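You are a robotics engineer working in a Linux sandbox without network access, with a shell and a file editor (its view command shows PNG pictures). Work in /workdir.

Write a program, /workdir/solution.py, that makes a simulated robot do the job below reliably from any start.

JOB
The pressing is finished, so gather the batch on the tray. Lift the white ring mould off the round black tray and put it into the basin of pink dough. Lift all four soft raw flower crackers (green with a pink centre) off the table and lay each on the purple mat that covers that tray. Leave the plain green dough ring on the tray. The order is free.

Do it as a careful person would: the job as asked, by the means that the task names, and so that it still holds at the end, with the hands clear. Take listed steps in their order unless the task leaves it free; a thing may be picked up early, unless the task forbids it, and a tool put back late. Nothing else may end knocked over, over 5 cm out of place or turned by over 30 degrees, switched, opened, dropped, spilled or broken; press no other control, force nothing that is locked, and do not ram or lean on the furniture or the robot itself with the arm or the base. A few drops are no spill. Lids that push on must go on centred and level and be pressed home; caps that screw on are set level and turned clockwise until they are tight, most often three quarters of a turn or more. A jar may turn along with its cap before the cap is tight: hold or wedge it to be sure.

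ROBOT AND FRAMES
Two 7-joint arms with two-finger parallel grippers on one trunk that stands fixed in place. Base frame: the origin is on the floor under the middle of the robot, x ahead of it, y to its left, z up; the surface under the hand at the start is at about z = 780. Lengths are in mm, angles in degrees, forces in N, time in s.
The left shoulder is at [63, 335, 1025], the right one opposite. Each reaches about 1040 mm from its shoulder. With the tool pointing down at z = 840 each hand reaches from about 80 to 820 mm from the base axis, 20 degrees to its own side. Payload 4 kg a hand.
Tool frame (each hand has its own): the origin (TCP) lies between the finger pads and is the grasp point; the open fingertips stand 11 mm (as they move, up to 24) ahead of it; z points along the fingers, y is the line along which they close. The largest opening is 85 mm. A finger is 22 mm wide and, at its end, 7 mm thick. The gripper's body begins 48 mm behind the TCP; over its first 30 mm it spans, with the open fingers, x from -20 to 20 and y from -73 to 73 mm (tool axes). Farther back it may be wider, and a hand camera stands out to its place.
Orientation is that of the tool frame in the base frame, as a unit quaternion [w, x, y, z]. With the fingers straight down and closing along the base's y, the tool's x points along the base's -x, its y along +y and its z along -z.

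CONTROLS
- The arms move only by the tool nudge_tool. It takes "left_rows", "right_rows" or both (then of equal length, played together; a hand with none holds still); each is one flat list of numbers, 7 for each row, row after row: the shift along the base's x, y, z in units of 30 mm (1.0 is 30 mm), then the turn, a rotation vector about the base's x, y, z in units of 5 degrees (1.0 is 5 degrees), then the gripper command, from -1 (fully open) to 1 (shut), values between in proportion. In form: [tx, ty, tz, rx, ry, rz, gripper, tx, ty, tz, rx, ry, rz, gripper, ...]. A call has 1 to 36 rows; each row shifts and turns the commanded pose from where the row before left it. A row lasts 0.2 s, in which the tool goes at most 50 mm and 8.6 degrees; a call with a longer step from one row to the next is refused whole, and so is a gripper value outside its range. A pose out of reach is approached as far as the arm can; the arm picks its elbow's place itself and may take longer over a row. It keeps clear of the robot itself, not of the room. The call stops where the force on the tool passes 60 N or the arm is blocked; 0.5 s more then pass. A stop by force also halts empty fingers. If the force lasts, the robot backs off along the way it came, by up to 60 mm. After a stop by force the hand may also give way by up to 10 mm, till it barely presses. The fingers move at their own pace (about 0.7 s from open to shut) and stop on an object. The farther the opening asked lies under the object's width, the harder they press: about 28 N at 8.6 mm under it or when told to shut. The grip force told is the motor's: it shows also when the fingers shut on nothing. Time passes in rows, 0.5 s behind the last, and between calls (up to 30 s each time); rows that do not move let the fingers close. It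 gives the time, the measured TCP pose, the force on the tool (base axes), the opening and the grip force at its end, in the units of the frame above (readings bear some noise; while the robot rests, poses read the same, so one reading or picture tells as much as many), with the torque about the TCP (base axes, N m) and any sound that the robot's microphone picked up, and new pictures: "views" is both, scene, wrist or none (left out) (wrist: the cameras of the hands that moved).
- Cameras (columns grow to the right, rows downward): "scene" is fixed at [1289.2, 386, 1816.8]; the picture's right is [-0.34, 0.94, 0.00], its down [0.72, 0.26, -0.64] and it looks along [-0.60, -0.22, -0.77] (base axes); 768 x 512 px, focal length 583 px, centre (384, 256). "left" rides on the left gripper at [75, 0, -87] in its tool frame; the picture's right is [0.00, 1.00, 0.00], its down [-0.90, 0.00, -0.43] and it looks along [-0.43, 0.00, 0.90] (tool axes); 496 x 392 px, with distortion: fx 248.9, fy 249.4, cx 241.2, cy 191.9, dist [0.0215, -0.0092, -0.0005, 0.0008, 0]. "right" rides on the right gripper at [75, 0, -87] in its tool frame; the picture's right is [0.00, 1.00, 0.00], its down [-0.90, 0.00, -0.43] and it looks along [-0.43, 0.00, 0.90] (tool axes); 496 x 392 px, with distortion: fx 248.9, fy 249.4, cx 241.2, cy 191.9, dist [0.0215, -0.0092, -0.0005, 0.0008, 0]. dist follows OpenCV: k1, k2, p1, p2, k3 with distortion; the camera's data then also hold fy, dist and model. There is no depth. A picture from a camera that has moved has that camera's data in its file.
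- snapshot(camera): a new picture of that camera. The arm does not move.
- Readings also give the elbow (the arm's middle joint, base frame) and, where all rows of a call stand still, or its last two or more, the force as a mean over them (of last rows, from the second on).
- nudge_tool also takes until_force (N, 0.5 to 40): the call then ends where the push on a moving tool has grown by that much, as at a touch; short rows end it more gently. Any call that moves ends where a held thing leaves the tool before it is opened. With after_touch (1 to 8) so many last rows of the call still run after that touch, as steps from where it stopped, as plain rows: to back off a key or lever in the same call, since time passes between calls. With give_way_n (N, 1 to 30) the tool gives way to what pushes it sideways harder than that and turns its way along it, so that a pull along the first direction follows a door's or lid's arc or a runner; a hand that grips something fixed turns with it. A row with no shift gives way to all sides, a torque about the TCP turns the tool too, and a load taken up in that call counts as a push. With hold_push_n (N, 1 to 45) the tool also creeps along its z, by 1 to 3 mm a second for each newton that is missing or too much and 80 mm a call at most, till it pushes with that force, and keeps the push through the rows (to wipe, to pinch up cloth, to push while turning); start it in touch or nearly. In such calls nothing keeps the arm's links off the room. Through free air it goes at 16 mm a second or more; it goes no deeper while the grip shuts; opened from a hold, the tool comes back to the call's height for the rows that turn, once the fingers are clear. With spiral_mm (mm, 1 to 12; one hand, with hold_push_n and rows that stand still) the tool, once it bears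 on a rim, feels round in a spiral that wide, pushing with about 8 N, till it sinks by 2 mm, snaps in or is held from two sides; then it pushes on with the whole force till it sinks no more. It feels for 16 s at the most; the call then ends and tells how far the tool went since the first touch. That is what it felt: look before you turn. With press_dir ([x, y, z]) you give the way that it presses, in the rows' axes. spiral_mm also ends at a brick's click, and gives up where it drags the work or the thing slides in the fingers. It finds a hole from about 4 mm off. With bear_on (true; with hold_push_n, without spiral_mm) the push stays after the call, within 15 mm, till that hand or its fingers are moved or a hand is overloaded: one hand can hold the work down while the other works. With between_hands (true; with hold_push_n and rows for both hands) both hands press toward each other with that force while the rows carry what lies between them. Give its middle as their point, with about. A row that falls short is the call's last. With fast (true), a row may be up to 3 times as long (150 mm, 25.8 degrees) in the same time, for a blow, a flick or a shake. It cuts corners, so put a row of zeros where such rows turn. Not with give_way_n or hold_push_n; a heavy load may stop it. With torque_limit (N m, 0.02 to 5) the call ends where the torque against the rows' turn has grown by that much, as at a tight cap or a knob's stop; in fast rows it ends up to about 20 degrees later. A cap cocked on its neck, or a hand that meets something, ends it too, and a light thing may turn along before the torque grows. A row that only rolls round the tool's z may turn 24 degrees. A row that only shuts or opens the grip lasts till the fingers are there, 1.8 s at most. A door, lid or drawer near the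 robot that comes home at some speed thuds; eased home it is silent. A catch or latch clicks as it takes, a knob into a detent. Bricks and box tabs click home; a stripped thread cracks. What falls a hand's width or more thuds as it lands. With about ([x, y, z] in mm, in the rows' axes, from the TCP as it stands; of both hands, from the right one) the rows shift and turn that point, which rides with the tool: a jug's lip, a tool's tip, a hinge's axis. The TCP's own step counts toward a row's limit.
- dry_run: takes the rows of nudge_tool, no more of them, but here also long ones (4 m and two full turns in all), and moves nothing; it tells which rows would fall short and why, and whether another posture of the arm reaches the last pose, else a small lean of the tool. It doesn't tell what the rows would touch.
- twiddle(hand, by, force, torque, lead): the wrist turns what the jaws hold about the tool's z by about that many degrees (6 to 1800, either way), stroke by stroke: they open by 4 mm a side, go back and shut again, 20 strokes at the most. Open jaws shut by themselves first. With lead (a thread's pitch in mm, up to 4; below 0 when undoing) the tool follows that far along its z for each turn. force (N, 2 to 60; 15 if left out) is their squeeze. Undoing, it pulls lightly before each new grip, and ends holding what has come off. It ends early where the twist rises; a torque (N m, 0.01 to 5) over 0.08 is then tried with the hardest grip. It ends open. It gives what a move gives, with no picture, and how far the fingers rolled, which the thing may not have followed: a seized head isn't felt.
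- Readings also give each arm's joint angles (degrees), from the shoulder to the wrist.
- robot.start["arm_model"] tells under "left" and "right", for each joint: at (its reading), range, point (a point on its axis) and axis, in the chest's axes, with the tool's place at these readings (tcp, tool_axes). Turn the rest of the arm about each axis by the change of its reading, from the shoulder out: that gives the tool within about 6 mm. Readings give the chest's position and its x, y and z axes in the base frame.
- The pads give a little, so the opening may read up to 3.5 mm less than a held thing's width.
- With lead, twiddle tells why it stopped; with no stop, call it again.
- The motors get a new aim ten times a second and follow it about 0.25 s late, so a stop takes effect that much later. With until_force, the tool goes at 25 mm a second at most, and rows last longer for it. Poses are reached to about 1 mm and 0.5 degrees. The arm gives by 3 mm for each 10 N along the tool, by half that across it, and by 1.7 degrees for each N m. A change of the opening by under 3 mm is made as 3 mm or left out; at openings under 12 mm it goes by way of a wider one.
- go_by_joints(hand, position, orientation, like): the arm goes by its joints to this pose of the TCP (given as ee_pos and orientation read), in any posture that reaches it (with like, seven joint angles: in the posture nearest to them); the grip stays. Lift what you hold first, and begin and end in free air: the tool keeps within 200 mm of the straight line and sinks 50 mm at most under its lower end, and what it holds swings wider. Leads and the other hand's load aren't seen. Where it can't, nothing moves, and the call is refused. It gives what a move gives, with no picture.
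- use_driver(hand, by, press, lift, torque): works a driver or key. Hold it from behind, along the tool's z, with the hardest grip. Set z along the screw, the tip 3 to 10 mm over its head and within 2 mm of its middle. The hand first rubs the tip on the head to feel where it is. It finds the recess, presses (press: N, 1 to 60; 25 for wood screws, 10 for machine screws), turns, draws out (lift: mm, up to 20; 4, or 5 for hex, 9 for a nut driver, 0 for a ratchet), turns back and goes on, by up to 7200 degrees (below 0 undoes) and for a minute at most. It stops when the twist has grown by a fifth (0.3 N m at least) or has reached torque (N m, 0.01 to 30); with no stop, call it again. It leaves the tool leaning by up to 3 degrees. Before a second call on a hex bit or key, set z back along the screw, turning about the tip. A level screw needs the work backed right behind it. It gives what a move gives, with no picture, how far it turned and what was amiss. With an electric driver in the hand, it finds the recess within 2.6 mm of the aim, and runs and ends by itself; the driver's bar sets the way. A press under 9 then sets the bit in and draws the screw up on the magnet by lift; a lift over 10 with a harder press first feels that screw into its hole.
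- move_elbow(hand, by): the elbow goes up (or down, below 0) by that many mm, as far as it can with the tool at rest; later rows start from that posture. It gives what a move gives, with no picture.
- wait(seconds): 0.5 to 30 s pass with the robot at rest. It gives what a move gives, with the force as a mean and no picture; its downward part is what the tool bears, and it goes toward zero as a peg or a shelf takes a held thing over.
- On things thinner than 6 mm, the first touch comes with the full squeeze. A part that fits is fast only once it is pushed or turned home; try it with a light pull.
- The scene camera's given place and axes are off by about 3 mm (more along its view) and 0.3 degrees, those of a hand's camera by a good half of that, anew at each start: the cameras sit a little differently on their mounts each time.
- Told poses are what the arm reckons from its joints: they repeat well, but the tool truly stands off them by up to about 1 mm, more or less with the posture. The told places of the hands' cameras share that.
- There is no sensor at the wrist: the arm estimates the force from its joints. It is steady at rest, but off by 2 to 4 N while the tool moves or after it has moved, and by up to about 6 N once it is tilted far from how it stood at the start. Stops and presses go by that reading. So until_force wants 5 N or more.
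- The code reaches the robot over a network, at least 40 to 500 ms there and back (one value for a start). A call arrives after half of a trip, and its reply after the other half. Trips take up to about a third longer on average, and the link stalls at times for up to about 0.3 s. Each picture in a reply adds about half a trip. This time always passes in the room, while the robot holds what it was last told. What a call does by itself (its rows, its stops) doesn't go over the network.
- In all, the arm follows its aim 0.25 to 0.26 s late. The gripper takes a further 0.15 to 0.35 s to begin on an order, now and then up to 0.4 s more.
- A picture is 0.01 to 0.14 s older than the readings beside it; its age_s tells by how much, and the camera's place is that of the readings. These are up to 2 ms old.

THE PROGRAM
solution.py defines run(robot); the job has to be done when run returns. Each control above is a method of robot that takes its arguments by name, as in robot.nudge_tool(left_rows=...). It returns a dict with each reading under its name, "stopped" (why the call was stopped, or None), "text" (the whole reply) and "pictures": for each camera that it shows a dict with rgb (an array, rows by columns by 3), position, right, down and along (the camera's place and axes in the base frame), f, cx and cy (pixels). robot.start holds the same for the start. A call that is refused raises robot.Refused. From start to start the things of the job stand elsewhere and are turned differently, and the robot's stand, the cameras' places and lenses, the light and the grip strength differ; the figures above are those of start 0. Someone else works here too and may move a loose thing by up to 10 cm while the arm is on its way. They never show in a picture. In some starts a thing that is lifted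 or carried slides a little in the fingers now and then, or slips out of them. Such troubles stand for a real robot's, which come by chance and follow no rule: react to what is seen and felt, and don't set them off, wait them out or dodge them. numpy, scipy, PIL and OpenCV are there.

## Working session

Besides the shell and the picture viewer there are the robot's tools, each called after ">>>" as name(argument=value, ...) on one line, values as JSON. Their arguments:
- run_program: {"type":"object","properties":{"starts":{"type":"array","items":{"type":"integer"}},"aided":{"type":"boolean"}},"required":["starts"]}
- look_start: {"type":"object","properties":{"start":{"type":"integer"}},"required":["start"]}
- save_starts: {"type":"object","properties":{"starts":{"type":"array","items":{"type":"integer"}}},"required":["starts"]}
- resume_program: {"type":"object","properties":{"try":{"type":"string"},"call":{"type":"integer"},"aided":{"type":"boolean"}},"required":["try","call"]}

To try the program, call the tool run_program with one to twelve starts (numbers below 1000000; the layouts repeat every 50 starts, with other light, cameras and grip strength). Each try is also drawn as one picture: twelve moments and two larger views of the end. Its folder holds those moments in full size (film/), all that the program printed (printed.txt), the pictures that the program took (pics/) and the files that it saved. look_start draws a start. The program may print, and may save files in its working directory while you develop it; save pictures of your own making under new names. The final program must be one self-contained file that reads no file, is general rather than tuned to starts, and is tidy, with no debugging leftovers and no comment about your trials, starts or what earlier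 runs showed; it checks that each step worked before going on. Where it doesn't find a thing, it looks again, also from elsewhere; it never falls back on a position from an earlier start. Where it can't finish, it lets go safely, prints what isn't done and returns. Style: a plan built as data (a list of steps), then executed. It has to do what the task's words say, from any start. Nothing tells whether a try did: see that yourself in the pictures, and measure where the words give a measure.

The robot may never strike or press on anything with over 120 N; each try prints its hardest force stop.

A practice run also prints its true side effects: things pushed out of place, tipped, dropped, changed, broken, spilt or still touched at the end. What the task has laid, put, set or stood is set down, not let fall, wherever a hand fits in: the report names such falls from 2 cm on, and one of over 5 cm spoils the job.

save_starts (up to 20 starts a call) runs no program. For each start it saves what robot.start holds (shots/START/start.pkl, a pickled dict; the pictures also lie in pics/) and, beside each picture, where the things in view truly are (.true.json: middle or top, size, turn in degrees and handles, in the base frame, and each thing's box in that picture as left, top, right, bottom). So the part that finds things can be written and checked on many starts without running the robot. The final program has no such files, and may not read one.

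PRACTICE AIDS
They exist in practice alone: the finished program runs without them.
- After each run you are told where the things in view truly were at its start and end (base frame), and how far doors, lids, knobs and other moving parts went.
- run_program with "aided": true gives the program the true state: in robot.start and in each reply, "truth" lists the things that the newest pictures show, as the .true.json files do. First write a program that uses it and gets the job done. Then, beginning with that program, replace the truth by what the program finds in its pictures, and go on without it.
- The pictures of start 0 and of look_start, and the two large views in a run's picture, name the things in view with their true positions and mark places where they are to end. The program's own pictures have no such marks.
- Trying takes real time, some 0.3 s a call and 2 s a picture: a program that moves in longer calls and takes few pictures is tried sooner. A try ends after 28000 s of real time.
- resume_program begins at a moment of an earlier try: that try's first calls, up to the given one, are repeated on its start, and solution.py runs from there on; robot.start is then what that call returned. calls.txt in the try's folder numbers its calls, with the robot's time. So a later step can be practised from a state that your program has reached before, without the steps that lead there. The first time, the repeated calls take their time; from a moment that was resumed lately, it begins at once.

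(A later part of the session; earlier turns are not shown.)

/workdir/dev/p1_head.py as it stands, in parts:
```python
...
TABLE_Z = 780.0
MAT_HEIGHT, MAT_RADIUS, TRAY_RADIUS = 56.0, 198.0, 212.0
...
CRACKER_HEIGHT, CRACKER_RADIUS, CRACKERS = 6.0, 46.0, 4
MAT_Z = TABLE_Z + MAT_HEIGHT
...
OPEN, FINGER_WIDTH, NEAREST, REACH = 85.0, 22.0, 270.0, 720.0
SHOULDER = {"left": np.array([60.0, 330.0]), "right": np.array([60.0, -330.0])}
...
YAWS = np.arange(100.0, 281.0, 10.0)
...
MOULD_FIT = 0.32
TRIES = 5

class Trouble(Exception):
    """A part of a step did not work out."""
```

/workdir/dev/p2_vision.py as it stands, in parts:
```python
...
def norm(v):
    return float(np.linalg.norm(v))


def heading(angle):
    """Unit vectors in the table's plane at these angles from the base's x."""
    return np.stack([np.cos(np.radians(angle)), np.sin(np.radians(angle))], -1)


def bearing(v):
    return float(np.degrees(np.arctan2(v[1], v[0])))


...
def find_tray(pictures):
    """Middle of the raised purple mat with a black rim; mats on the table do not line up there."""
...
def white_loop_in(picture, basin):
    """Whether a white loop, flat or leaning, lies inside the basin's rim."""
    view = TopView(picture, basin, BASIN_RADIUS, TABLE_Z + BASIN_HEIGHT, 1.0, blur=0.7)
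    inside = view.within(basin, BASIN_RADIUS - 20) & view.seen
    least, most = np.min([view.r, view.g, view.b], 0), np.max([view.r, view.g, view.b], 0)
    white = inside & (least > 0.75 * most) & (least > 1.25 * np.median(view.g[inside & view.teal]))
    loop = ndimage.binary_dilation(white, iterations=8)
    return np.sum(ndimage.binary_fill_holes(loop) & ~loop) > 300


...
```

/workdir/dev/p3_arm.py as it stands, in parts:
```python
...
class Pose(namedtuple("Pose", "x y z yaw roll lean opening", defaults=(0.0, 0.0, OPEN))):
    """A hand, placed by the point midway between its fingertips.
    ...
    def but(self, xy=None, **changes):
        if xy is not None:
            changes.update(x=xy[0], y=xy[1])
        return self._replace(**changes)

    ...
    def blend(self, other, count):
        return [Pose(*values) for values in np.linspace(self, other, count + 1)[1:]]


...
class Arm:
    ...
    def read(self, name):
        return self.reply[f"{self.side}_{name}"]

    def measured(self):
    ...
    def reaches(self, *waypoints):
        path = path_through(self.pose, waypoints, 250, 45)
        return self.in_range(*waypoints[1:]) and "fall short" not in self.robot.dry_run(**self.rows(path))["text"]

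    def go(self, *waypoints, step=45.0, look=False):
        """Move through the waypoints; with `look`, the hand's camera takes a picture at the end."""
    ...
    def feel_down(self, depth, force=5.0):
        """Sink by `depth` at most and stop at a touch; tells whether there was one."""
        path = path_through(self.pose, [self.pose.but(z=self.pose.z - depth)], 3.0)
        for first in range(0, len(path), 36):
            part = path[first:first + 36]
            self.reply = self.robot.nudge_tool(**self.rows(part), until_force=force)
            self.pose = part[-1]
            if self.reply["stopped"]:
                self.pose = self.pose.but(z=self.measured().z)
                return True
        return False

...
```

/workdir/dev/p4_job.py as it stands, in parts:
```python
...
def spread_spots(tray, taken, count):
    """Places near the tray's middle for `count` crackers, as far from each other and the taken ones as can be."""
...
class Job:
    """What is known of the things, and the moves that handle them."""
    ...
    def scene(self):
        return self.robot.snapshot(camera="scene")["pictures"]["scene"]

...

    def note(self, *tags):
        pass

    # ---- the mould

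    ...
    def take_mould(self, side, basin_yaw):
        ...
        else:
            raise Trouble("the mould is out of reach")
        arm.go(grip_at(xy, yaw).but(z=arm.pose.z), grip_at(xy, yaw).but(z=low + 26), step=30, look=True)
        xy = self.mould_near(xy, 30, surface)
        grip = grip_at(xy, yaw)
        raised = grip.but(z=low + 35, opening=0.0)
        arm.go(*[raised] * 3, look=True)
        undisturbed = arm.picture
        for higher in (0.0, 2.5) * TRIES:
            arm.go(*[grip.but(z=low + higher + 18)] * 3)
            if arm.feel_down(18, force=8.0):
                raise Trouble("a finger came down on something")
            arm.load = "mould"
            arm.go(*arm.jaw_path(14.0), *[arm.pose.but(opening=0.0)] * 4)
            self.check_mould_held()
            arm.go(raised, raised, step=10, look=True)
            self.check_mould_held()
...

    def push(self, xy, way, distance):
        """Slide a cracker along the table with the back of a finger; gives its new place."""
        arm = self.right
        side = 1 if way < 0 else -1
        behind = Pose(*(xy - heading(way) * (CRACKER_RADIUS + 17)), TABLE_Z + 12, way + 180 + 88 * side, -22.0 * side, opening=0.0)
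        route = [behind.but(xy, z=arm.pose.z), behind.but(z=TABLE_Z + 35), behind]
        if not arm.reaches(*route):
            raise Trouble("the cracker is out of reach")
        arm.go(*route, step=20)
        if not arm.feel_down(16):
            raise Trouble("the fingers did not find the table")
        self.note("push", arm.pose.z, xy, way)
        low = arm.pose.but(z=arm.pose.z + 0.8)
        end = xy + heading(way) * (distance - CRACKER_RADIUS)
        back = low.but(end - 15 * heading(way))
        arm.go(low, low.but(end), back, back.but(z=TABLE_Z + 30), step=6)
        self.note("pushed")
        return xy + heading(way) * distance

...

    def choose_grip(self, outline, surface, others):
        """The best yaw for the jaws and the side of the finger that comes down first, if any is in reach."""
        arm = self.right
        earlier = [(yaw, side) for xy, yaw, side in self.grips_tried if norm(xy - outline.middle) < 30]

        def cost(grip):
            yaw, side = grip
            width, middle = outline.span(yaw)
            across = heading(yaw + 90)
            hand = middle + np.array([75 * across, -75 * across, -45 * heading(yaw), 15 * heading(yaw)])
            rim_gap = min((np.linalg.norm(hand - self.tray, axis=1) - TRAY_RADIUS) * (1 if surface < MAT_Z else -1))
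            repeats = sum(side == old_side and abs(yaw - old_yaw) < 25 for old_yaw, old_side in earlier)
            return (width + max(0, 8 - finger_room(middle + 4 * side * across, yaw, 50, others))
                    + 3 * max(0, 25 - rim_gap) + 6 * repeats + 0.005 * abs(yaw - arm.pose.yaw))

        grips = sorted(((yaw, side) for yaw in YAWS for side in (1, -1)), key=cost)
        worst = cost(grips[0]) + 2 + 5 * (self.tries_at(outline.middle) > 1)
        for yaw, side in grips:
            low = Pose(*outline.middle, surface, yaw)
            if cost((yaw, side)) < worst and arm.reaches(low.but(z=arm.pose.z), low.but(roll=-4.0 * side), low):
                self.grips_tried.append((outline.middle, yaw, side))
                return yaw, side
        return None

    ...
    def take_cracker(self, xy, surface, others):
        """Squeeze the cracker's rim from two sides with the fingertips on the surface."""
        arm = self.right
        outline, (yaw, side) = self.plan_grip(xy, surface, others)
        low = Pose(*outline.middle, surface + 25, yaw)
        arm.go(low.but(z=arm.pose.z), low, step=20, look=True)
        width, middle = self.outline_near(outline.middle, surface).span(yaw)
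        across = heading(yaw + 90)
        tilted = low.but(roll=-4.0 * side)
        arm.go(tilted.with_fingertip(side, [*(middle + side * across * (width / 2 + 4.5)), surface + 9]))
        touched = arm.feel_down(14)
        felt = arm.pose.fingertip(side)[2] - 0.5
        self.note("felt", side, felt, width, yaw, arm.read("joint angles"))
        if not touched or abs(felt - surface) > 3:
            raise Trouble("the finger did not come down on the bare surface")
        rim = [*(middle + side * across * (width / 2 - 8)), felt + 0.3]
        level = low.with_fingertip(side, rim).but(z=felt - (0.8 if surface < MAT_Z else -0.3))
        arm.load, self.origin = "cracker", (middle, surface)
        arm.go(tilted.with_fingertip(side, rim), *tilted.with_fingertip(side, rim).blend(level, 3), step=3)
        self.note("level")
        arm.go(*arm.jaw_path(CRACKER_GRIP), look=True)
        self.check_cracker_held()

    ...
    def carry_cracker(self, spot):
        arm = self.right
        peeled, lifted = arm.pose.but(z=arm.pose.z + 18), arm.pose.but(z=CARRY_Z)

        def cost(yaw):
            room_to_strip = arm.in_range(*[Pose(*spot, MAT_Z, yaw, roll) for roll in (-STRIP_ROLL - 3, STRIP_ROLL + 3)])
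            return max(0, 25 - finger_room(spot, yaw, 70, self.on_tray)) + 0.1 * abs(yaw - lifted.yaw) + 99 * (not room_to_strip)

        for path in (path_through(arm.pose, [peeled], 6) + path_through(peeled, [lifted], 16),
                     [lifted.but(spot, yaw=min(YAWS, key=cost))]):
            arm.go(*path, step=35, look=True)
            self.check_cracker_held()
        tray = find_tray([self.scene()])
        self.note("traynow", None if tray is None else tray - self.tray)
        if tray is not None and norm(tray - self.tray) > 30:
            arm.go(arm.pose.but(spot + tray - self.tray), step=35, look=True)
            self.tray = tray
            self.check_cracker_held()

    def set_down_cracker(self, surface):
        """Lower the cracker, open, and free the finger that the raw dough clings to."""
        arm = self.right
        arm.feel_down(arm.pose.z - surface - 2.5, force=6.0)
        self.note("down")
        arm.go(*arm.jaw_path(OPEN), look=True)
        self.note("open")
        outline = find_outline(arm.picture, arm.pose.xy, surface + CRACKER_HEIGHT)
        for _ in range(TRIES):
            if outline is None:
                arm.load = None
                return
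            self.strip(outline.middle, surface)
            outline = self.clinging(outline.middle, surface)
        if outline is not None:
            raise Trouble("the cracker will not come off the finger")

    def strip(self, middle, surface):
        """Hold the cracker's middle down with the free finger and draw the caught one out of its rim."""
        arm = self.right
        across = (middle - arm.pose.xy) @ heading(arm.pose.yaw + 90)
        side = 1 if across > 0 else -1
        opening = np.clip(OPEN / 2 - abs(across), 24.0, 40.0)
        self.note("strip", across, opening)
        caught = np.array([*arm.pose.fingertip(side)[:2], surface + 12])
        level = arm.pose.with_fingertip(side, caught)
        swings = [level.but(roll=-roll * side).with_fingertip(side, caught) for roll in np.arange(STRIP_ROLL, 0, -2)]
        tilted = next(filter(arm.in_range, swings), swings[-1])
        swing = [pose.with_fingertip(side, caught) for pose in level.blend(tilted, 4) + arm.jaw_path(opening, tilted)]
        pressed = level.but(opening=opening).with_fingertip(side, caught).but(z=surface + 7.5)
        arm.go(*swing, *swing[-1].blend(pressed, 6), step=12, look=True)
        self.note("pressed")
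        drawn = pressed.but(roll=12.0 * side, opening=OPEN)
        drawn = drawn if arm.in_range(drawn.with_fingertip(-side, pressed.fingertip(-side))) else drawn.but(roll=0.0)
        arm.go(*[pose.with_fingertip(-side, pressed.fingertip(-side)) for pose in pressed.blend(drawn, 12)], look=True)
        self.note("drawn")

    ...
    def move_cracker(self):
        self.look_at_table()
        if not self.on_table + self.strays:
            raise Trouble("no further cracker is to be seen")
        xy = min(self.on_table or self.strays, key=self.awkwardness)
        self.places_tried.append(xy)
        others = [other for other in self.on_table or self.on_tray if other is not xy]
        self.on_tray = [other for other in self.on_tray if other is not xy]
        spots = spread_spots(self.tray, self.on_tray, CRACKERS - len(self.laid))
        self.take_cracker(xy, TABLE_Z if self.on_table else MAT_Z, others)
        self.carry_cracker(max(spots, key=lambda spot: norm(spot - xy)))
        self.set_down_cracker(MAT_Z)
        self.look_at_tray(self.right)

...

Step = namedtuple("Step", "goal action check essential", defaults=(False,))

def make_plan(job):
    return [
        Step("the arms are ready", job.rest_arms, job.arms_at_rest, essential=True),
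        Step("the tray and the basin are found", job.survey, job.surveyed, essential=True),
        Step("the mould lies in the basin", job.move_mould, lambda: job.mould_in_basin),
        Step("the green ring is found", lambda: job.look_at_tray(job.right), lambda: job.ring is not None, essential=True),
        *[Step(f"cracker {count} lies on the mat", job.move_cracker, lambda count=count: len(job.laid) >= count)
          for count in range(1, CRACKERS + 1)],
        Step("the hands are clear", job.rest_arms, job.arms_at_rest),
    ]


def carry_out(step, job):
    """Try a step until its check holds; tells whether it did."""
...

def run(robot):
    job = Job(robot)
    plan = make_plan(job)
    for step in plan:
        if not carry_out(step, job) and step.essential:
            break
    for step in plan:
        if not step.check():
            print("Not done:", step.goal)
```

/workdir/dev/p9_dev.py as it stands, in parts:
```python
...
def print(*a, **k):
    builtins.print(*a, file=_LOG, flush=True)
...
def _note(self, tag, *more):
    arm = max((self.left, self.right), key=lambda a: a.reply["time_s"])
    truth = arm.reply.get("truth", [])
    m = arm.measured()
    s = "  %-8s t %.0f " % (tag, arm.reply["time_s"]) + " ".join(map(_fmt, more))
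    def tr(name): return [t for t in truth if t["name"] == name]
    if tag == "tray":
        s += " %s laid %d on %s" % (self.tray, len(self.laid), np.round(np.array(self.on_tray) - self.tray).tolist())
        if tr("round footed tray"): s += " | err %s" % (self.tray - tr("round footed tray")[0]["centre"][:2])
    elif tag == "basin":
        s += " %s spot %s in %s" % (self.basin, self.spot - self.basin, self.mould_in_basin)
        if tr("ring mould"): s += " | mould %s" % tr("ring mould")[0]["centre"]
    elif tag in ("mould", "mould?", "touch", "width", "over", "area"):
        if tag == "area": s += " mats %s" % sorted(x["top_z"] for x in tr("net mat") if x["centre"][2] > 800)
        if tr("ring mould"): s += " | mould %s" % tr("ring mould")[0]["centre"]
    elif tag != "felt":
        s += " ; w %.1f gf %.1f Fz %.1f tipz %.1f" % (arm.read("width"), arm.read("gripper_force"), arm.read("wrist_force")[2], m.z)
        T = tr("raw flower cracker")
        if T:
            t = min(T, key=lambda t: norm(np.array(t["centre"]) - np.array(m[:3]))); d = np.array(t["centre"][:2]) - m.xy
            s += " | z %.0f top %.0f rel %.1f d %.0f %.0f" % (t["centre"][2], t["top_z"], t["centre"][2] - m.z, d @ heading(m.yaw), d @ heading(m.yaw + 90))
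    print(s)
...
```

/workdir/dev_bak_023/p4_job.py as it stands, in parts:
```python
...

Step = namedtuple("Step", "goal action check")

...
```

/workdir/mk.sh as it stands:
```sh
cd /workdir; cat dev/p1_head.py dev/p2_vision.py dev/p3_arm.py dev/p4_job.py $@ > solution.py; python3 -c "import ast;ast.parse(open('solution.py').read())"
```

View /workdir/runs/025_start6/film.png

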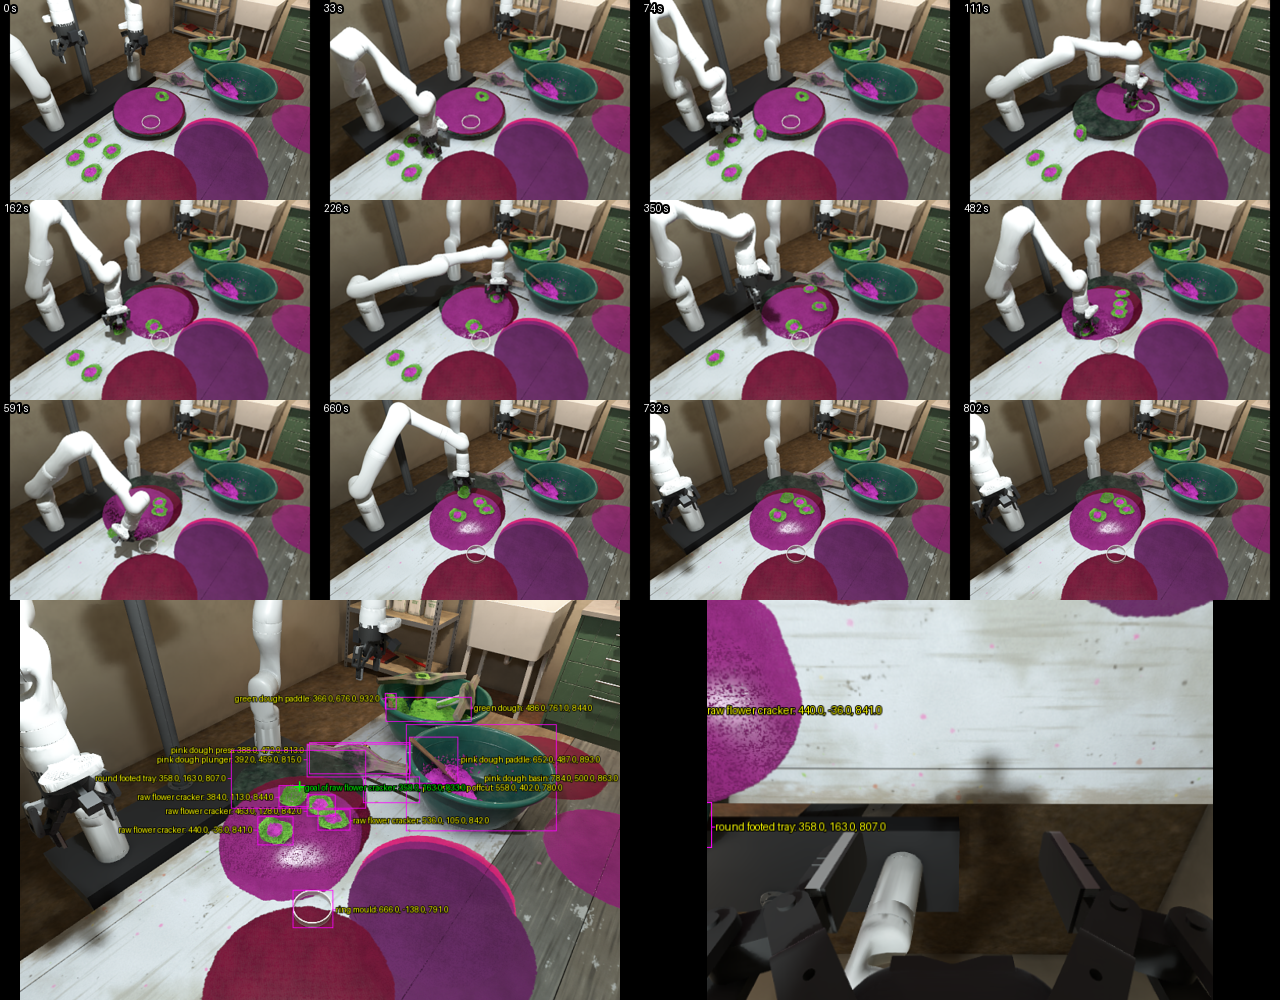

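```bash
cd /workdir && python3 - <<'E'
def sub(path, old, new):
    s=open(path).read(); assert s.count(old)==1,(s.count(old),old); open(path,'w').write(s.replace(old,new))
V='dev/p2_vision.py'; J='dev/p4_job.py'; H='dev/p1_head.py'
s=open(J).read()
a=s.index("        tray = find_tray([self.scene()])\n        self.note(\"traynow\""); b=s.index("\n    def set_down_cracker")
s=s[:a]+s[b:]
a=s.index("    def push(self"); b=s.index("    def choose_grip")
s=s[:a]+'''    def push_from_shoulder(self, xy):
        """With the back of a finger, slide a cracker that lies too close to the shoulder away; gives its new place."""
        arm = self.right
        out = bearing(xy - SHOULDER["right"])
        side = 1 if out < 0 else -1
        behind = Pose(*(xy - heading(out) * (CRACKER_RADIUS + 17)), TABLE_Z + 12, out + 180 + 88 * side, -22.0 * side, opening=0.0)
        route = [behind.but(xy, z=arm.pose.z), behind.but(z=TABLE_Z + 35), behind]
        if not arm.reaches(*route):
            raise Trouble("the cracker is out of reach")
        arm.go(*route, step=20)
        if not arm.feel_down(16):
            raise Trouble("the fingers did not find the table")
        self.note("push", arm.pose.z, xy)
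        low = arm.pose.but(z=arm.pose.z + 0.8)
        end = SHOULDER["right"] + heading(out) * (NEAREST + 6 - CRACKER_RADIUS)
        back = low.but(end - 15 * heading(out))
        arm.go(low, low.but(end), back, back.but(z=TABLE_Z + 30), step=6)
        self.note("pushed")
        return end + heading(out) * CRACKER_RADIUS

    def draw_from_tray(self, xy):
        """With the fingertips on top, slide a cracker out from the tray's rim; gives its new place."""
        arm = self.right
        angle = bearing(xy - self.tray)
        grip = self.tray + heading(angle) * max(norm(xy - self.tray), TRAY_RADIUS + 28)
        way = heading(max(angle, -110)) * (TRAY_RADIUS + 90 - norm(xy - self.tray))
        above = Pose(*grip, MAT_Z + 20, YAWS[0] + (angle - YAWS[0]) % 180, opening=0.0)
        route = [above.but(z=arm.pose.z), above]
        if not arm.reaches(*route, above.but(grip + way, z=TABLE_Z)):
            raise Trouble("the cracker is out of reach")
        arm.go(*route, step=30)
        arm.feel_down(above.z - TABLE_Z - 5)
        self.note("draw", arm.pose.z, xy - self.tray)
        foot = above.but(grip + heading(angle) * (arm.pose.z - TABLE_Z - 5), z=TABLE_Z + 5)
        end = foot.but(foot.xy + way)
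        arm.go(foot, end, end.but(z=TABLE_Z + 30), step=6)
        self.note("pushed")
        return xy + way

    def make_room(self, xy):
        """Slide a cracker away from where no hand fits round it."""
        if norm(xy - self.tray) < TRAY_RADIUS + 80:
            return self.draw_from_tray(xy)
        if norm(xy - SHOULDER["right"]) < NEAREST:
            return self.push_from_shoulder(xy)
        raise Trouble("the cracker is out of reach")

'''+s[b:]
open(J,'w').write(s)
# a mould that could not be moved is an obstacle on the mat
sub(J,'''        spots = spread_spots(self.tray, self.on_tray, CRACKERS - len(self.laid))''','''        spots = spread_spots(self.tray, self.on_tray, CRACKERS - len(self.laid))''')
sub('dev/p9_dev.py','''d @ heading(m.yaw + 90))''','''d @ heading(m.yaw + 90)) + " r %.0f" % norm(np.array(t["centre"][:2]) - self.tray)''')
sub('dev/p9_dev.py','''s += " | z %.0f top %.0f rel %.1f d %.0f %.0f" % (t''','''s += " | z %.0f top %.0f rel %.1f d %.0f %.0f" % (t''')
E
cat > dev/p8_cfg.py <<'E'
DROPS = {"mould": 0, "cracker": 2}; DROP_SEED = 2; DROP_RANGE = (195, 245)
E
cat > dev/rep2.sh <<'E'
for d in runs/$1_*; do echo "== $d"; grep -v "^  jaws\|^  down\|^  open\|^  pressed\|^  drawn\|^  level\|^  strip\|^  raised\|^  tray \|^  felt\|emulated slip\|^  mould\|^  width\|^  area\|^  over\|^  touch\|^  basin" $d/log.txt | cut -c1-170 | sed 's/\.0//g; s/Setback before//; s/lies on the mat//; s/; w.*|//; s/EMULATED drop at \[[^]]*\]/DROP/; s/, 78[45]\]/]/g' | uniq -c | cut -c6-; done
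E
sh mk.sh dev/p9_dev.py dev/p8_cfg.py dev/p8_drop.py
```

```text
(no output)
```

>>> run_program(starts=[15,17,18,19,4], aided=true)

```text
start 15: the program ran to its end; ended at 482 s after 196 calls; force stops 0; side effects: none; picture: runs/026_start15/film.png
truly, at the start (base frame, mm): ring mould middle [360.0, -49.0, 843.0], turned 18.0 degrees; pink dough basin middle [734.0, 450.0, 863.0], turned -90.0 degrees; raw flower cracker middle [302.0, -335.0, 784.0]; round tray top top [399.0, 8.0, 832.0], turned -90.0 degrees; raw flower cracker middle [311.0, -449.0, 784.0]; raw flower cracker middle [435.0, -306.0, 785.0]; raw flower cracker middle [450.0, -449.0, 784.0]; net mat middle [403.0, 12.0, 833.0], its own corners [[261.0, 158.0, 833.0], [270.0, -144.0, 833.0], [545.0, -134.0, 833.0], [535.0, 166.0, 833.0]], 100% lying open; net mat middle [398.0, 8.0, 834.0], its own corners [[268.0, 157.0, 834.0], [246.0, -124.0, 834.0], [528.0, -142.0, 834.0], [533.0, 154.0, 834.0]], 100% lying open; net mat middle [390.0, 3.0, 835.0], its own corners [[250.0, 143.0, 835.0], [252.0, -135.0, 835.0], [512.0, -151.0, 835.0], [529.0, 142.0, 835.0]], 100% lying open; round footed tray middle [399.0, 8.0, 806.0], turned -90.0 degrees; green dough ring middle [386.0, 142.0, 839.0]
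truly, at the end (base frame, mm): ring mould middle [795.0, 490.0, 793.0], turned 19.0 degrees; pink dough basin middle [734.0, 450.0, 863.0], turned -90.0 degrees; raw flower cracker middle [500.0, 43.0, 840.0]; round tray top top [399.0, 8.0, 832.0], turned -90.0 degrees; raw flower cracker middle [467.0, -44.0, 842.0]; raw flower cracker middle [352.0, -69.0, 841.0]; raw flower cracker middle [338.0, 44.0, 840.0]; green dough paddle middle [316.0, 626.0, 932.0], turned 121.0 degrees; pink dough plunger middle [342.0, 409.0, 815.0], turned 16.0 degrees; pink dough press middle [338.0, 422.0, 813.0], turned 16.0 degrees; pink dough paddle middle [603.0, 437.0, 893.0], turned 30.0 degrees; packing strap offcut middle [512.0, 336.0, 780.0], its own corners [[415.0, 319.0, 780.0], [409.0, 302.0, 780.0], [614.0, 355.0, 780.0], [610.0, 369.0, 780.0]], 100% lying open; green dough middle [436.0, 711.0, 844.0]; green dough plunger middle [498.0, 779.0, 935.0], turned 103.0 degrees; green dough basin middle [426.0, 757.0, 863.0], turned -90.0 degrees; pink dough middle [674.0, 434.0, 806.0]

start 17: the program ran to its end; ended at 580 s after 270 calls; force stops 0; side effects: none; picture: runs/026_start17/film.png
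truly, at the start (base frame, mm): ring mould middle [510.0, 9.0, 842.0], turned 75.0 degrees; pink dough basin middle [734.0, 500.0, 863.0], turned -90.0 degrees; raw flower cracker middle [302.0, -285.0, 784.0]; round tray top top [399.0, 58.0, 832.0], turned -90.0 degrees; raw flower cracker middle [311.0, -399.0, 784.0]; raw flower cracker middle [435.0, -256.0, 785.0]; raw flower cracker middle [450.0, -399.0, 784.0]; net mat middle [398.0, 58.0, 834.0], its own corners [[268.0, 207.0, 834.0], [246.0, -74.0, 834.0], [528.0, -92.0, 834.0], [533.0, 204.0, 834.0]], 100% lying open; net mat middle [390.0, 53.0, 835.0], its own corners [[250.0, 193.0, 835.0], [252.0, -85.0, 835.0], [513.0, -101.0, 835.0], [529.0, 192.0, 835.0]], 100% lying open; net mat middle [403.0, 62.0, 833.0], its own corners [[261.0, 208.0, 833.0], [270.0, -94.0, 833.0], [545.0, -84.0, 833.0], [535.0, 216.0, 833.0]], 100% lying open; round footed tray middle [399.0, 58.0, 806.0], turned -90.0 degrees; green dough ring middle [386.0, 192.0, 839.0]
truly, at the end (base frame, mm): ring mould middle [796.0, 541.0, 793.0], turned 82.0 degrees; pink dough basin middle [734.0, 500.0, 863.0], turned -90.0 degrees; raw flower cracker middle [303.0, 15.0, 841.0]; round tray top top [399.0, 58.0, 832.0], turned -90.0 degrees; raw flower cracker middle [511.0, 116.0, 840.0]; raw flower cracker middle [344.0, 98.0, 841.0]; raw flower cracker middle [394.0, -27.0, 841.0]; pink dough plunger middle [342.0, 459.0, 815.0], turned 16.0 degrees; pink dough press middle [338.0, 472.0, 813.0], turned 16.0 degrees; green dough paddle middle [316.0, 676.0, 932.0], turned 121.0 degrees; pink dough paddle middle [603.0, 487.0, 893.0], turned 30.0 degrees; bamboo stick middle [449.0, 451.0, 782.0], turned -86.0 degrees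; packing strap offcut middle [512.0, 386.0, 780.0], its own corners [[415.0, 369.0, 780.0], [409.0, 352.0, 780.0], [614.0, 405.0, 780.0], [610.0, 419.0, 780.0]], 100% lying open; green dough ring middle [404.0, 189.0, 839.0]; pink dough middle [674.0, 484.0, 806.0]; green dough middle [436.0, 761.0, 844.0]

start 18: the program ran to its end; ended at 390 s after 190 calls; force stops 0; side effects: none; picture: runs/026_start18/film.png
truly, at the start (base frame, mm): ring mould middle [299.0, -42.0, 844.0], turned 28.0 degrees; pink dough basin middle [734.0, 450.0, 863.0], turned -90.0 degrees; raw flower cracker middle [302.0, -335.0, 784.0]; round tray top top [399.0, 8.0, 832.0], turned -90.0 degrees; raw flower cracker middle [311.0, -449.0, 784.0]; raw flower cracker middle [435.0, -306.0, 785.0]; raw flower cracker middle [450.0, -449.0, 784.0]; net mat middle [390.0, 3.0, 836.0], its own corners [[250.0, 142.0, 835.0], [252.0, -134.0, 835.0], [512.0, -151.0, 835.0], [529.0, 142.0, 835.0]], 100% lying open; net mat middle [398.0, 8.0, 834.0], its own corners [[268.0, 157.0, 834.0], [246.0, -123.0, 834.0], [528.0, -142.0, 834.0], [533.0, 154.0, 834.0]], 100% lying open; net mat middle [403.0, 12.0, 833.0], its own corners [[261.0, 158.0, 833.0], [270.0, -144.0, 833.0], [545.0, -134.0, 833.0], [535.0, 166.0, 833.0]], 100% lying open; round footed tray middle [399.0, 8.0, 806.0], turned -90.0 degrees; green dough ring middle [386.0, 142.0, 839.0]
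truly, at the end (base frame, mm): ring mould middle [800.0, 490.0, 793.0], turned 27.0 degrees; pink dough basin middle [734.0, 450.0, 863.0], turned -90.0 degrees; raw flower cracker middle [345.0, -69.0, 840.0]; round tray top top [399.0, 8.0, 832.0], turned -90.0 degrees; raw flower cracker middle [322.0, 53.0, 840.0]; raw flower cracker middle [467.0, 51.0, 843.0]; raw flower cracker middle [456.0, -76.0, 841.0]; green dough paddle middle [316.0, 626.0, 932.0], turned 121.0 degrees; pink dough plunger middle [342.0, 409.0, 815.0], turned 16.0 degrees; pink dough press middle [338.0, 422.0, 813.0], turned 16.0 degrees; pink dough paddle middle [603.0, 437.0, 893.0], turned 30.0 degrees; packing strap offcut middle [512.0, 336.0, 780.0], its own corners [[415.0, 319.0, 780.0], [409.0, 302.0, 780.0], [614.0, 355.0, 780.0], [610.0, 369.0, 780.0]], 100% lying open; green dough middle [436.0, 711.0, 844.0]; green dough plunger middle [498.0, 779.0, 935.0], turned 103.0 degrees; green dough basin middle [426.0, 757.0, 863.0], turned -90.0 degrees; pink dough middle [674.0, 434.0, 806.0]

start 19: the program ran to its end; ended at 408 s after 176 calls; force stops 0; side effects: none; picture: runs/026_start19/film.png
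truly, at the start (base frame, mm): ring mould middle [372.0, -21.0, 843.0], turned -127.0 degrees; pink dough basin middle [734.0, 450.0, 863.0], turned -90.0 degrees; raw flower cracker middle [302.0, -335.0, 784.0]; round tray top top [399.0, 8.0, 832.0], turned -90.0 degrees; raw flower cracker middle [311.0, -449.0, 784.0]; raw flower cracker middle [435.0, -306.0, 785.0]; raw flower cracker middle [450.0, -449.0, 784.0]; net mat middle [390.0, 3.0, 835.0], its own corners [[250.0, 143.0, 835.0], [252.0, -135.0, 835.0], [513.0, -151.0, 835.0], [529.0, 142.0, 835.0]], 100% lying open; net mat middle [398.0, 8.0, 834.0], its own corners [[268.0, 157.0, 834.0], [246.0, -124.0, 834.0], [528.0, -142.0, 834.0], [533.0, 154.0, 834.0]], 100% lying open; net mat middle [403.0, 12.0, 833.0], its own corners [[261.0, 158.0, 833.0], [270.0, -144.0, 833.0], [545.0, -134.0, 833.0], [535.0, 166.0, 833.0]], 100% lying open; round footed tray middle [399.0, 8.0, 806.0], turned -90.0 degrees; green dough ring middle [386.0, 142.0, 839.0]
truly, at the end (base frame, mm): ring mould middle [791.0, 490.0, 793.0], turned -125.0 degrees; pink dough basin middle [734.0, 450.0, 863.0], turned -90.0 degrees; raw flower cracker middle [449.0, -67.0, 840.0]; round tray top top [399.0, 8.0, 832.0], turned -90.0 degrees; raw flower cracker middle [480.0, 54.0, 840.0]; raw flower cracker middle [325.0, 49.0, 841.0]; raw flower cracker middle [340.0, -55.0, 841.0]; green dough paddle middle [316.0, 626.0, 932.0], turned 121.0 degrees; pink dough plunger middle [342.0, 409.0, 815.0], turned 16.0 degrees; pink dough press middle [338.0, 422.0, 813.0], turned 16.0 degrees; pink dough paddle middle [603.0, 437.0, 893.0], turned 30.0 degrees; bamboo stick middle [449.0, 401.0, 782.0], turned -86.0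 degrees; packing strap offcut middle [512.0, 336.0, 780.0], its own corners [[415.0, 319.0, 780.0], [409.0, 302.0, 780.0], [614.0, 355.0, 780.0], [610.0, 369.0, 780.0]], 100% lying open; green dough middle [436.0, 711.0, 844.0]; green dough plunger middle [498.0, 779.0, 935.0], turned 103.0 degrees; green dough basin middle [426.0, 757.0, 863.0], turned -90.0 degrees

start 4: the program ran to its end; ended at 492 s after 229 calls; force stops 0; side effects: none; picture: runs/026_start4/film.png
truly, at the start (base frame, mm): ring mould middle [244.0, 35.0, 842.0], turned 169.0 degrees; pink dough basin middle [684.0, 500.0, 863.0], turned -90.0 degrees; raw flower cracker middle [252.0, -285.0, 784.0]; round tray top top [349.0, 58.0, 832.0], turned -90.0 degrees; raw flower cracker middle [261.0, -399.0, 784.0]; raw flower cracker middle [385.0, -256.0, 785.0]; raw flower cracker middle [400.0, -399.0, 784.0]; net mat middle [348.0, 58.0, 834.0], its own corners [[218.0, 207.0, 834.0], [196.0, -74.0, 834.0], [478.0, -92.0, 834.0], [483.0, 204.0, 834.0]], 100% lying open; net mat middle [353.0, 62.0, 833.0], its own corners [[211.0, 208.0, 833.0], [220.0, -94.0, 833.0], [495.0, -84.0, 833.0], [485.0, 216.0, 833.0]], 100% lying open; net mat middle [340.0, 53.0, 835.0], its own corners [[200.0, 193.0, 835.0], [202.0, -85.0, 835.0], [462.0, -101.0, 835.0], [479.0, 192.0, 835.0]], 100% lying open; round footed tray middle [349.0, 58.0, 806.0], turned -90.0 degrees; green dough ring middle [336.0, 192.0, 839.0]
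truly, at the end (base frame, mm): ring mould middle [741.0, 543.0, 793.0], turned 166.0 degrees; pink dough basin middle [684.0, 500.0, 863.0], turned -90.0 degrees; raw flower cracker middle [422.0, 93.0, 841.0]; round tray top top [349.0, 58.0, 832.0], turned -90.0 degrees; raw flower cracker middle [409.0, -22.0, 840.0]; raw flower cracker middle [285.0, 103.0, 841.0]; raw flower cracker middle [303.0, -15.0, 844.0]; pink dough paddle middle [553.0, 487.0, 893.0], turned 30.0 degrees; pink dough plunger middle [292.0, 459.0, 815.0], turned 16.0 degrees; pink dough press middle [288.0, 472.0, 813.0], turned 16.0 degrees; green dough paddle middle [266.0, 676.0, 932.0], turned 121.0 degrees; bamboo stick middle [399.0, 451.0, 782.0], turned -86.0 degrees; packing strap offcut middle [462.0, 386.0, 780.0], its own corners [[365.0, 369.0, 780.0], [359.0, 352.0, 780.0], [564.0, 405.0, 780.0], [560.0, 419.0, 780.0]], 100% lying open; pink dough middle [624.0, 484.0, 806.0]; green dough ring middle [341.0, 187.0, 839.0]; green dough middle [386.0, 761.0, 844.0]
```

```bash
cd /workdir && sh dev/rep2.sh 026
```

```text
== runs/026_start15
 1 DROP [[302, -335], [311, -449], [418, -214, 815], [450, -449]]
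 1 DROP [[302, -335], [386, -228, 806], [418, -213, 814], [331, 45, 840]]
 1   push     t 236 780.96 [ 297.6 -327.1]  z 784 top 792 rel 3 d -10 -68 r 357
 1   pushed   t 241   z 784 top 792 rel -25.9 d -16 -55 r 356
 1   draw     t 305 787.61 [ -16. -250.]  z 796 top 828 rel 8.4 d -21 1 r 230
 1   pushed   t 309   z 804 top 835 rel -5.7 d -30 5 r 275
 1   draw     t 389 787.61 [  14. -212.]  z 803 top 838 rel 15.4 d -21 6 r 219
 1   pushed   t 394   z 785 top 795 rel -25 d -99 -12 r 234
 1  cracker 4 : the cracker is no longer where it was
 1   draw     t 428 790.31 [   2. -238.]  z 785 top 794 rel -5.3 d -5 -0 r 234
 1   pushed   t 432   z 785 top 790 rel -24.7 d -12 0 r 296
== runs/026_start17
 1 DROP [[302, -285], [311, -399], [400, -161, 846], [450, -399]]
 1 DROP [[302, -285], [311, -399], [322, 104, 841], [463, -128, 839]]
 1  cracker 3 : the cracker will not come off the finger
 1 Setback while recovering: the cracker will not come off the finger
 1   draw     t 498 7850 [  96. -170.]  z 816 top 855 rel 32 d 21 3 r 219
 1   pushed   t 504   z 785 top 794 rel -24.1 d 116 2 r 231
 1  cracker 3 : the cracker is no longer where it was
 1   draw     t 535 790.41 [  90. -204.]  z 785 top 793 rel -5.4 d 17 -0 r 222
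 1   pushed   t 540   z 785 top 793 rel -24.1 d 34 2 r 291
== runs/026_start18
 1  cracker 1 : the finger did not come down on the bare surface
 1 DROP [[302, -335], [311, -449], [366, -251, 787], [450, -449]]
 1  cracker 2 : the finger did not come down on the bare surface
 1 DROP [[302, -335], [311, -449], [467, 51, 842], [375, -221]]
 1   draw     t 302 789.51 [ -22. -224.]  z 785 top 793 rel -4.5 d -13 -3 r 226
 1   pushed   t 307   z 785 top 793 rel -23.9 d -27 4 r 294
== runs/026_start19
 1 DROP [[302, -335], [311, -449], [397, -210, 845], [450, -449]]
 1 DROP [[302, -335], [311, -449], [324, 49, 841], [489, -210, 786]]
 1   push     t 296 781.11 [ 297.8 -329.1]  z 784 top 792 rel 2.9 d -7 -68 r 356
 1   pushed   t 300   z 784 top 793 rel -26.5 d -10 -60 r 351
 1   draw     t 359 790.81 [  90. -222.]  z 785 top 791 rel -5.8 d 3 -2 r 236
 1   pushed   t 363   z 786 top 791 rel -23.4 d 9 -2 r 299
== runs/026_start4
 1 DROP [[252, -285], [261, -399], [341, -141, 850], [400, -399]]
 1 DROP [[252, -285], [261, -399], [283, 103, 841], [409, -208, 789]]
 1  cracker 2 : the right hand fell short of its goal
 1 Setback while recovering: the right hand fell short of its goal
 1   push     t 303 780.97 [ 248.  -280.4]  z 784 top 792 rel 3 d -9 -64 r 355
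 1   pushed   t 309   z 784 top 793 rel -25.8 d 2 -60 r 312
 1   push     t 357 780.90 [ 270.9 -398.8]  z 784 top 793 rel 3.1 d 2 54 r 464
 1   pushed   t 362   z 784 top 793 rel -26.3 d 7 54 r 478
 1  cracker 4 : the finger did not come down on the bare surface
```

```bash
cd /workdir && f() { sed 's/Setback before//; s/lies on the mat//; s/; w/w/' | cut -c1-150; }; grep -B2 -A3 "bare surface" runs/026_start18/log.txt | f; echo; grep -B4 -A2 "fell short" runs/026_start4/log.txt | f;  grep -B2 -A2 "bare surface" runs/026_start4/log.txt | f; echo; grep -B24 -m1 "will not come" runs/026_start17/log.txt | grep -v "drawn\|pressed" | f; cat runs/*/log.txt | grep "^  felt" | awk '{print int($5+0.5)}' | sort -n | uniq -c | tr '\n' ';'
```

```text
  basin    t 56  [734. 448.] spot [62. 46.] in True | mould [800.0, 490.0, 793.0]
  felt     t 70 1 774.50 86.33 260.00 [-14.7, 37.0, -24.4, 115.4, 23.6, 35.7, 54.1]
 cracker 1 : the finger did not come down on the bare surface
  tray     t 80  [398.   4.] laid 0 on [[-2.0, 126.0]] | err [-1. -4.]
  felt     t 96 1 779.09 86.96 130.00 [-3.5, 31.1, -4.7, 123.6, -0.3, 22.4, -50.0]
  level    t 98  w 85.2 gf 0.9 Fz 1.5 tipz 778.9 | z 785 top 792 rel 6.1 d 2 1 r 312
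--
  tray     t 176  [398.   4.] laid 1 on [[-6.0, 130.0], [66.0, 42.0]] | err [-1. -4.]
  felt     t 186 1 774.50 85.84 250.00 [-15.3, 37.2, 2.2, 108.2, -2.5, 38.2, 89.0]
 cracker 2 : the finger did not come down on the bare surface
  tray     t 197  [398.   4.] laid 1 on [[-2.0, 128.0], [68.0, 44.0]] | err [-1. -4.]
  felt     t 212 -1 778.99 84.08 260.00 [-28.7, 34.5, -16.0, 117.5, 19.3, 26.5, 78.5]
  level    t 214  w 85.2 gf 0.3 Fz 2.4 tipz 779.2 | z 784 top 793 rel 4.8 d 5 -5 r 457

  pressed  t 261  w 34.8 gf 0.2 Fz 0.9 tipz 843.4 | z 847 top 863 rel 3.6 d 36 18 r 101
  drawn    t 264  w 85.1 gf 0.1 Fz -0.4 tipz 851.9 | z 848 top 867 rel -3.9 d 31 11 r 130
  raised   t 267 None w 85.1 gf 0.0 Fz 0.0 tipz 884.0 | z 860 top 886 rel -24.0 d 36 -14 r 157
  strip    t 269 -9.19 33.31 w 85.1 gf 0.1 Fz 0.4 tipz 843.5 | z 845 top 852 rel 1.5 d 38 -11 r 154
 cracker 2 : the right hand fell short of its goal
  jaws     t 280 0.00 0.00 0.00 w 84.7 gf 0.1 Fz 0.3 tipz 864.0 | z 846 top 858 rel -18.0 d 30 -3 r 170
Setback while recovering: the right hand fell short of its goal
  tray     t 288  [350.  56.] laid 1 on [[-10.0, 122.0], [-80.0, 40.0], [160.0, 84.0]] | err [ 1. -2.]
  push     t 303 780.97 [ 248.  -280.4] w 0.0 gf 26.1 Fz 2.0 tipz 781.0 | z 784 top 792 rel 3.0 d -9 -64 r 355
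  tray     t 398  [350.  56.] laid 3 on [[-10.0, 122.0], [-78.0, 40.0], [58.0, 40.0], [66.0, -78.0], [160.0, 84.0]] | err [ 1. -2.]
  felt     t 417 1 830.50 81.45 230.00 [42.3, 58.4, -4.4, 48.4, -0.3, 73.6, 5.3]
 cracker 4 : the finger did not come down on the bare surface
  tray     t 427  [350.  56.] laid 3 on [[162.0, 88.0], [-12.0, 122.0], [66.0, -76.0], [-78.0, 44.0], [58.0, 42.0]] | err [ 1. -2.]
  felt     t 455 -1 834.79 80.63 230.00 [46.2, 57.9, -5.1, 49.3, 8.5, 73.3, -1.7]

  jaws     t 269 0.97 1.00 0.90 w 54.8 gf 0.9 Fz -0.9 tipz 860.4 | z 871 top 884 rel 10.6 d 3 3 r 361
  jaws     t 271 0.99 1.00 0.83 w 54.8 gf 0.4 Fz -0.1 tipz 860.2 | z 871 top 885 rel 10.8 d 2 3 r 92
  down     t 274  w 54.4 gf 0.4 Fz -0.2 tipz 837.5 | z 849 top 862 rel 11.5 d 1 3 r 91
  open     t 276  w 84.8 gf 0.0 Fz 0.4 tipz 837.8 | z 842 top 852 rel 4.2 d 0 -3 r 87
  strip    t 276 -8.32 34.18 w 84.8 gf 0.0 Fz 0.4 tipz 837.8 | z 842 top 852 rel 4.2 d 0 -3 r 87
  raised   t 287 [14.4 24.3] w 85.2 gf 0.0 Fz -1.8 tipz 884.2 | z 851 top 885 rel -33.2 d -4 13 r 65
  strip    t 289 8.12 34.38 w 85.2 gf 0.0 Fz -1.4 tipz 843.5 | z 842 top 848 rel -1.5 d -5 16 r 66
  raised   t 300 [10.9 30.8] w 86.0 gf 0.0 Fz -0.7 tipz 883.4 | z 860 top 889 rel -23.4 d 7 -11 r 87
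  strip    t 302 -11.58 30.92 w 85.2 gf 0.1 Fz 0.6 tipz 843.3 | z 842 top 848 rel -1.3 d 10 -7 r 93
  raised   t 314 [ 7.  25.6] w 86.0 gf 0.0 Fz -1.3 tipz 883.9 | z 849 top 888 rel -34.9 d -1 16 r 68
  strip    t 316 9.49 33.01 w 85.6 gf 0.3 Fz -0.9 tipz 842.9 | z 841 top 848 rel -1.9 d -4 14 r 65
  raised   t 327 [14.6 35.6] w 85.2 gf 0.0 Fz -0.6 tipz 883.9 | z 867 top 892 rel -16.9 d -15 0 r 77
  strip    t 328 -2.89 39.61 w 85.6 gf 0.2 Fz -0.2 tipz 842.9 | z 842 top 849 rel -0.9 d -14 4 r 80
  raised   t 340 [19.6 37. ] w 85.2 gf 0.1 Fz -1.3 tipz 882.7 | z 850 top 883 rel -32.7 d -24 -3 r 42
 cracker 3 : the cracker will not come off the finger
      2 775;    101 779;     50 780;      8 781;      3 783;      2 784;      1 785;      1 787;      1 789;      1 795;      2 831;      6 835;      2 836;
```

```bash
cd /workdir && python3 - <<'E'
def sub(path, old, new):
    s=open(path).read(); assert s.count(old)==1,(s.count(old),old); open(path,'w').write(s.replace(old,new))
V='dev/p2_vision.py'; J='dev/p4_job.py'; H='dev/p1_head.py'; A='dev/p3_arm.py'
sub(A,'''            if self.reply["stopped"]:
                self.pose = self.pose.but(z=self.measured().z)
                return True''','''            if self.reply["stopped"] or self.measured().z > self.pose.z + 2.5:
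                self.pose = self.pose.but(z=self.measured().z)
                return True''')
sub(J,'touched = arm.feel_down(14)','touched = arm.feel_down(15)')
sub(J,'''        self.note("felt", side, felt,''','''        self.note("felt", side, felt, bool(arm.reply["stopped"]), arm.read("wrist_force")[2],''')
sub(V,'''    return np.sum(ndimage.binary_fill_holes(loop) & ~loop) > 300''','''    return 300 < np.sum(ndimage.binary_fill_holes(loop) & ~loop) < 3500''')
sub(J,'''step=12, look=True)
        self.note("pressed")''','''step=12)
        self.note("pressed")''')
sub(J,'''pressed.blend(drawn, 12)], look=True)''','''pressed.blend(drawn, 12)])''')
s=open(J).read()
s=s.replace(''', essential=True''','').replace('''"goal action check essential", defaults=(False,))''','''"goal action check")''')
a=s.index("def run(robot):")
s=s[:a]+'''def run(robot):
    job = Job(robot)
    plan = make_plan(job)
    for index, step in enumerate(plan):
        if not carry_out(step, job):
            print("Not done:", "; ".join(later.goal for later in plan[index:] if not later.check()))
            return
'''
open(J,'w').write(s)
sub(H,'TRIES = 5','TRIES = 6')
sub(J,'(0.0, 2.5) * TRIES','(0.0, 2.5) * 4')
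E
cat > final.sh <<'E'
cd /workdir; sh mk.sh; python3 - <<'P'
import re
s=open('solution.py').read()
s=s.replace('''    def note(self, *tags):
        pass

''','')
s=re.sub(r'(?m)^ *self\.note\(.*\n','',s)
assert 'note' not in s
open('solution.py','w').write(s); compile(s,'s','exec')
P
E
sh mk.sh dev/p9_dev.py
```

```text
(no output)
```

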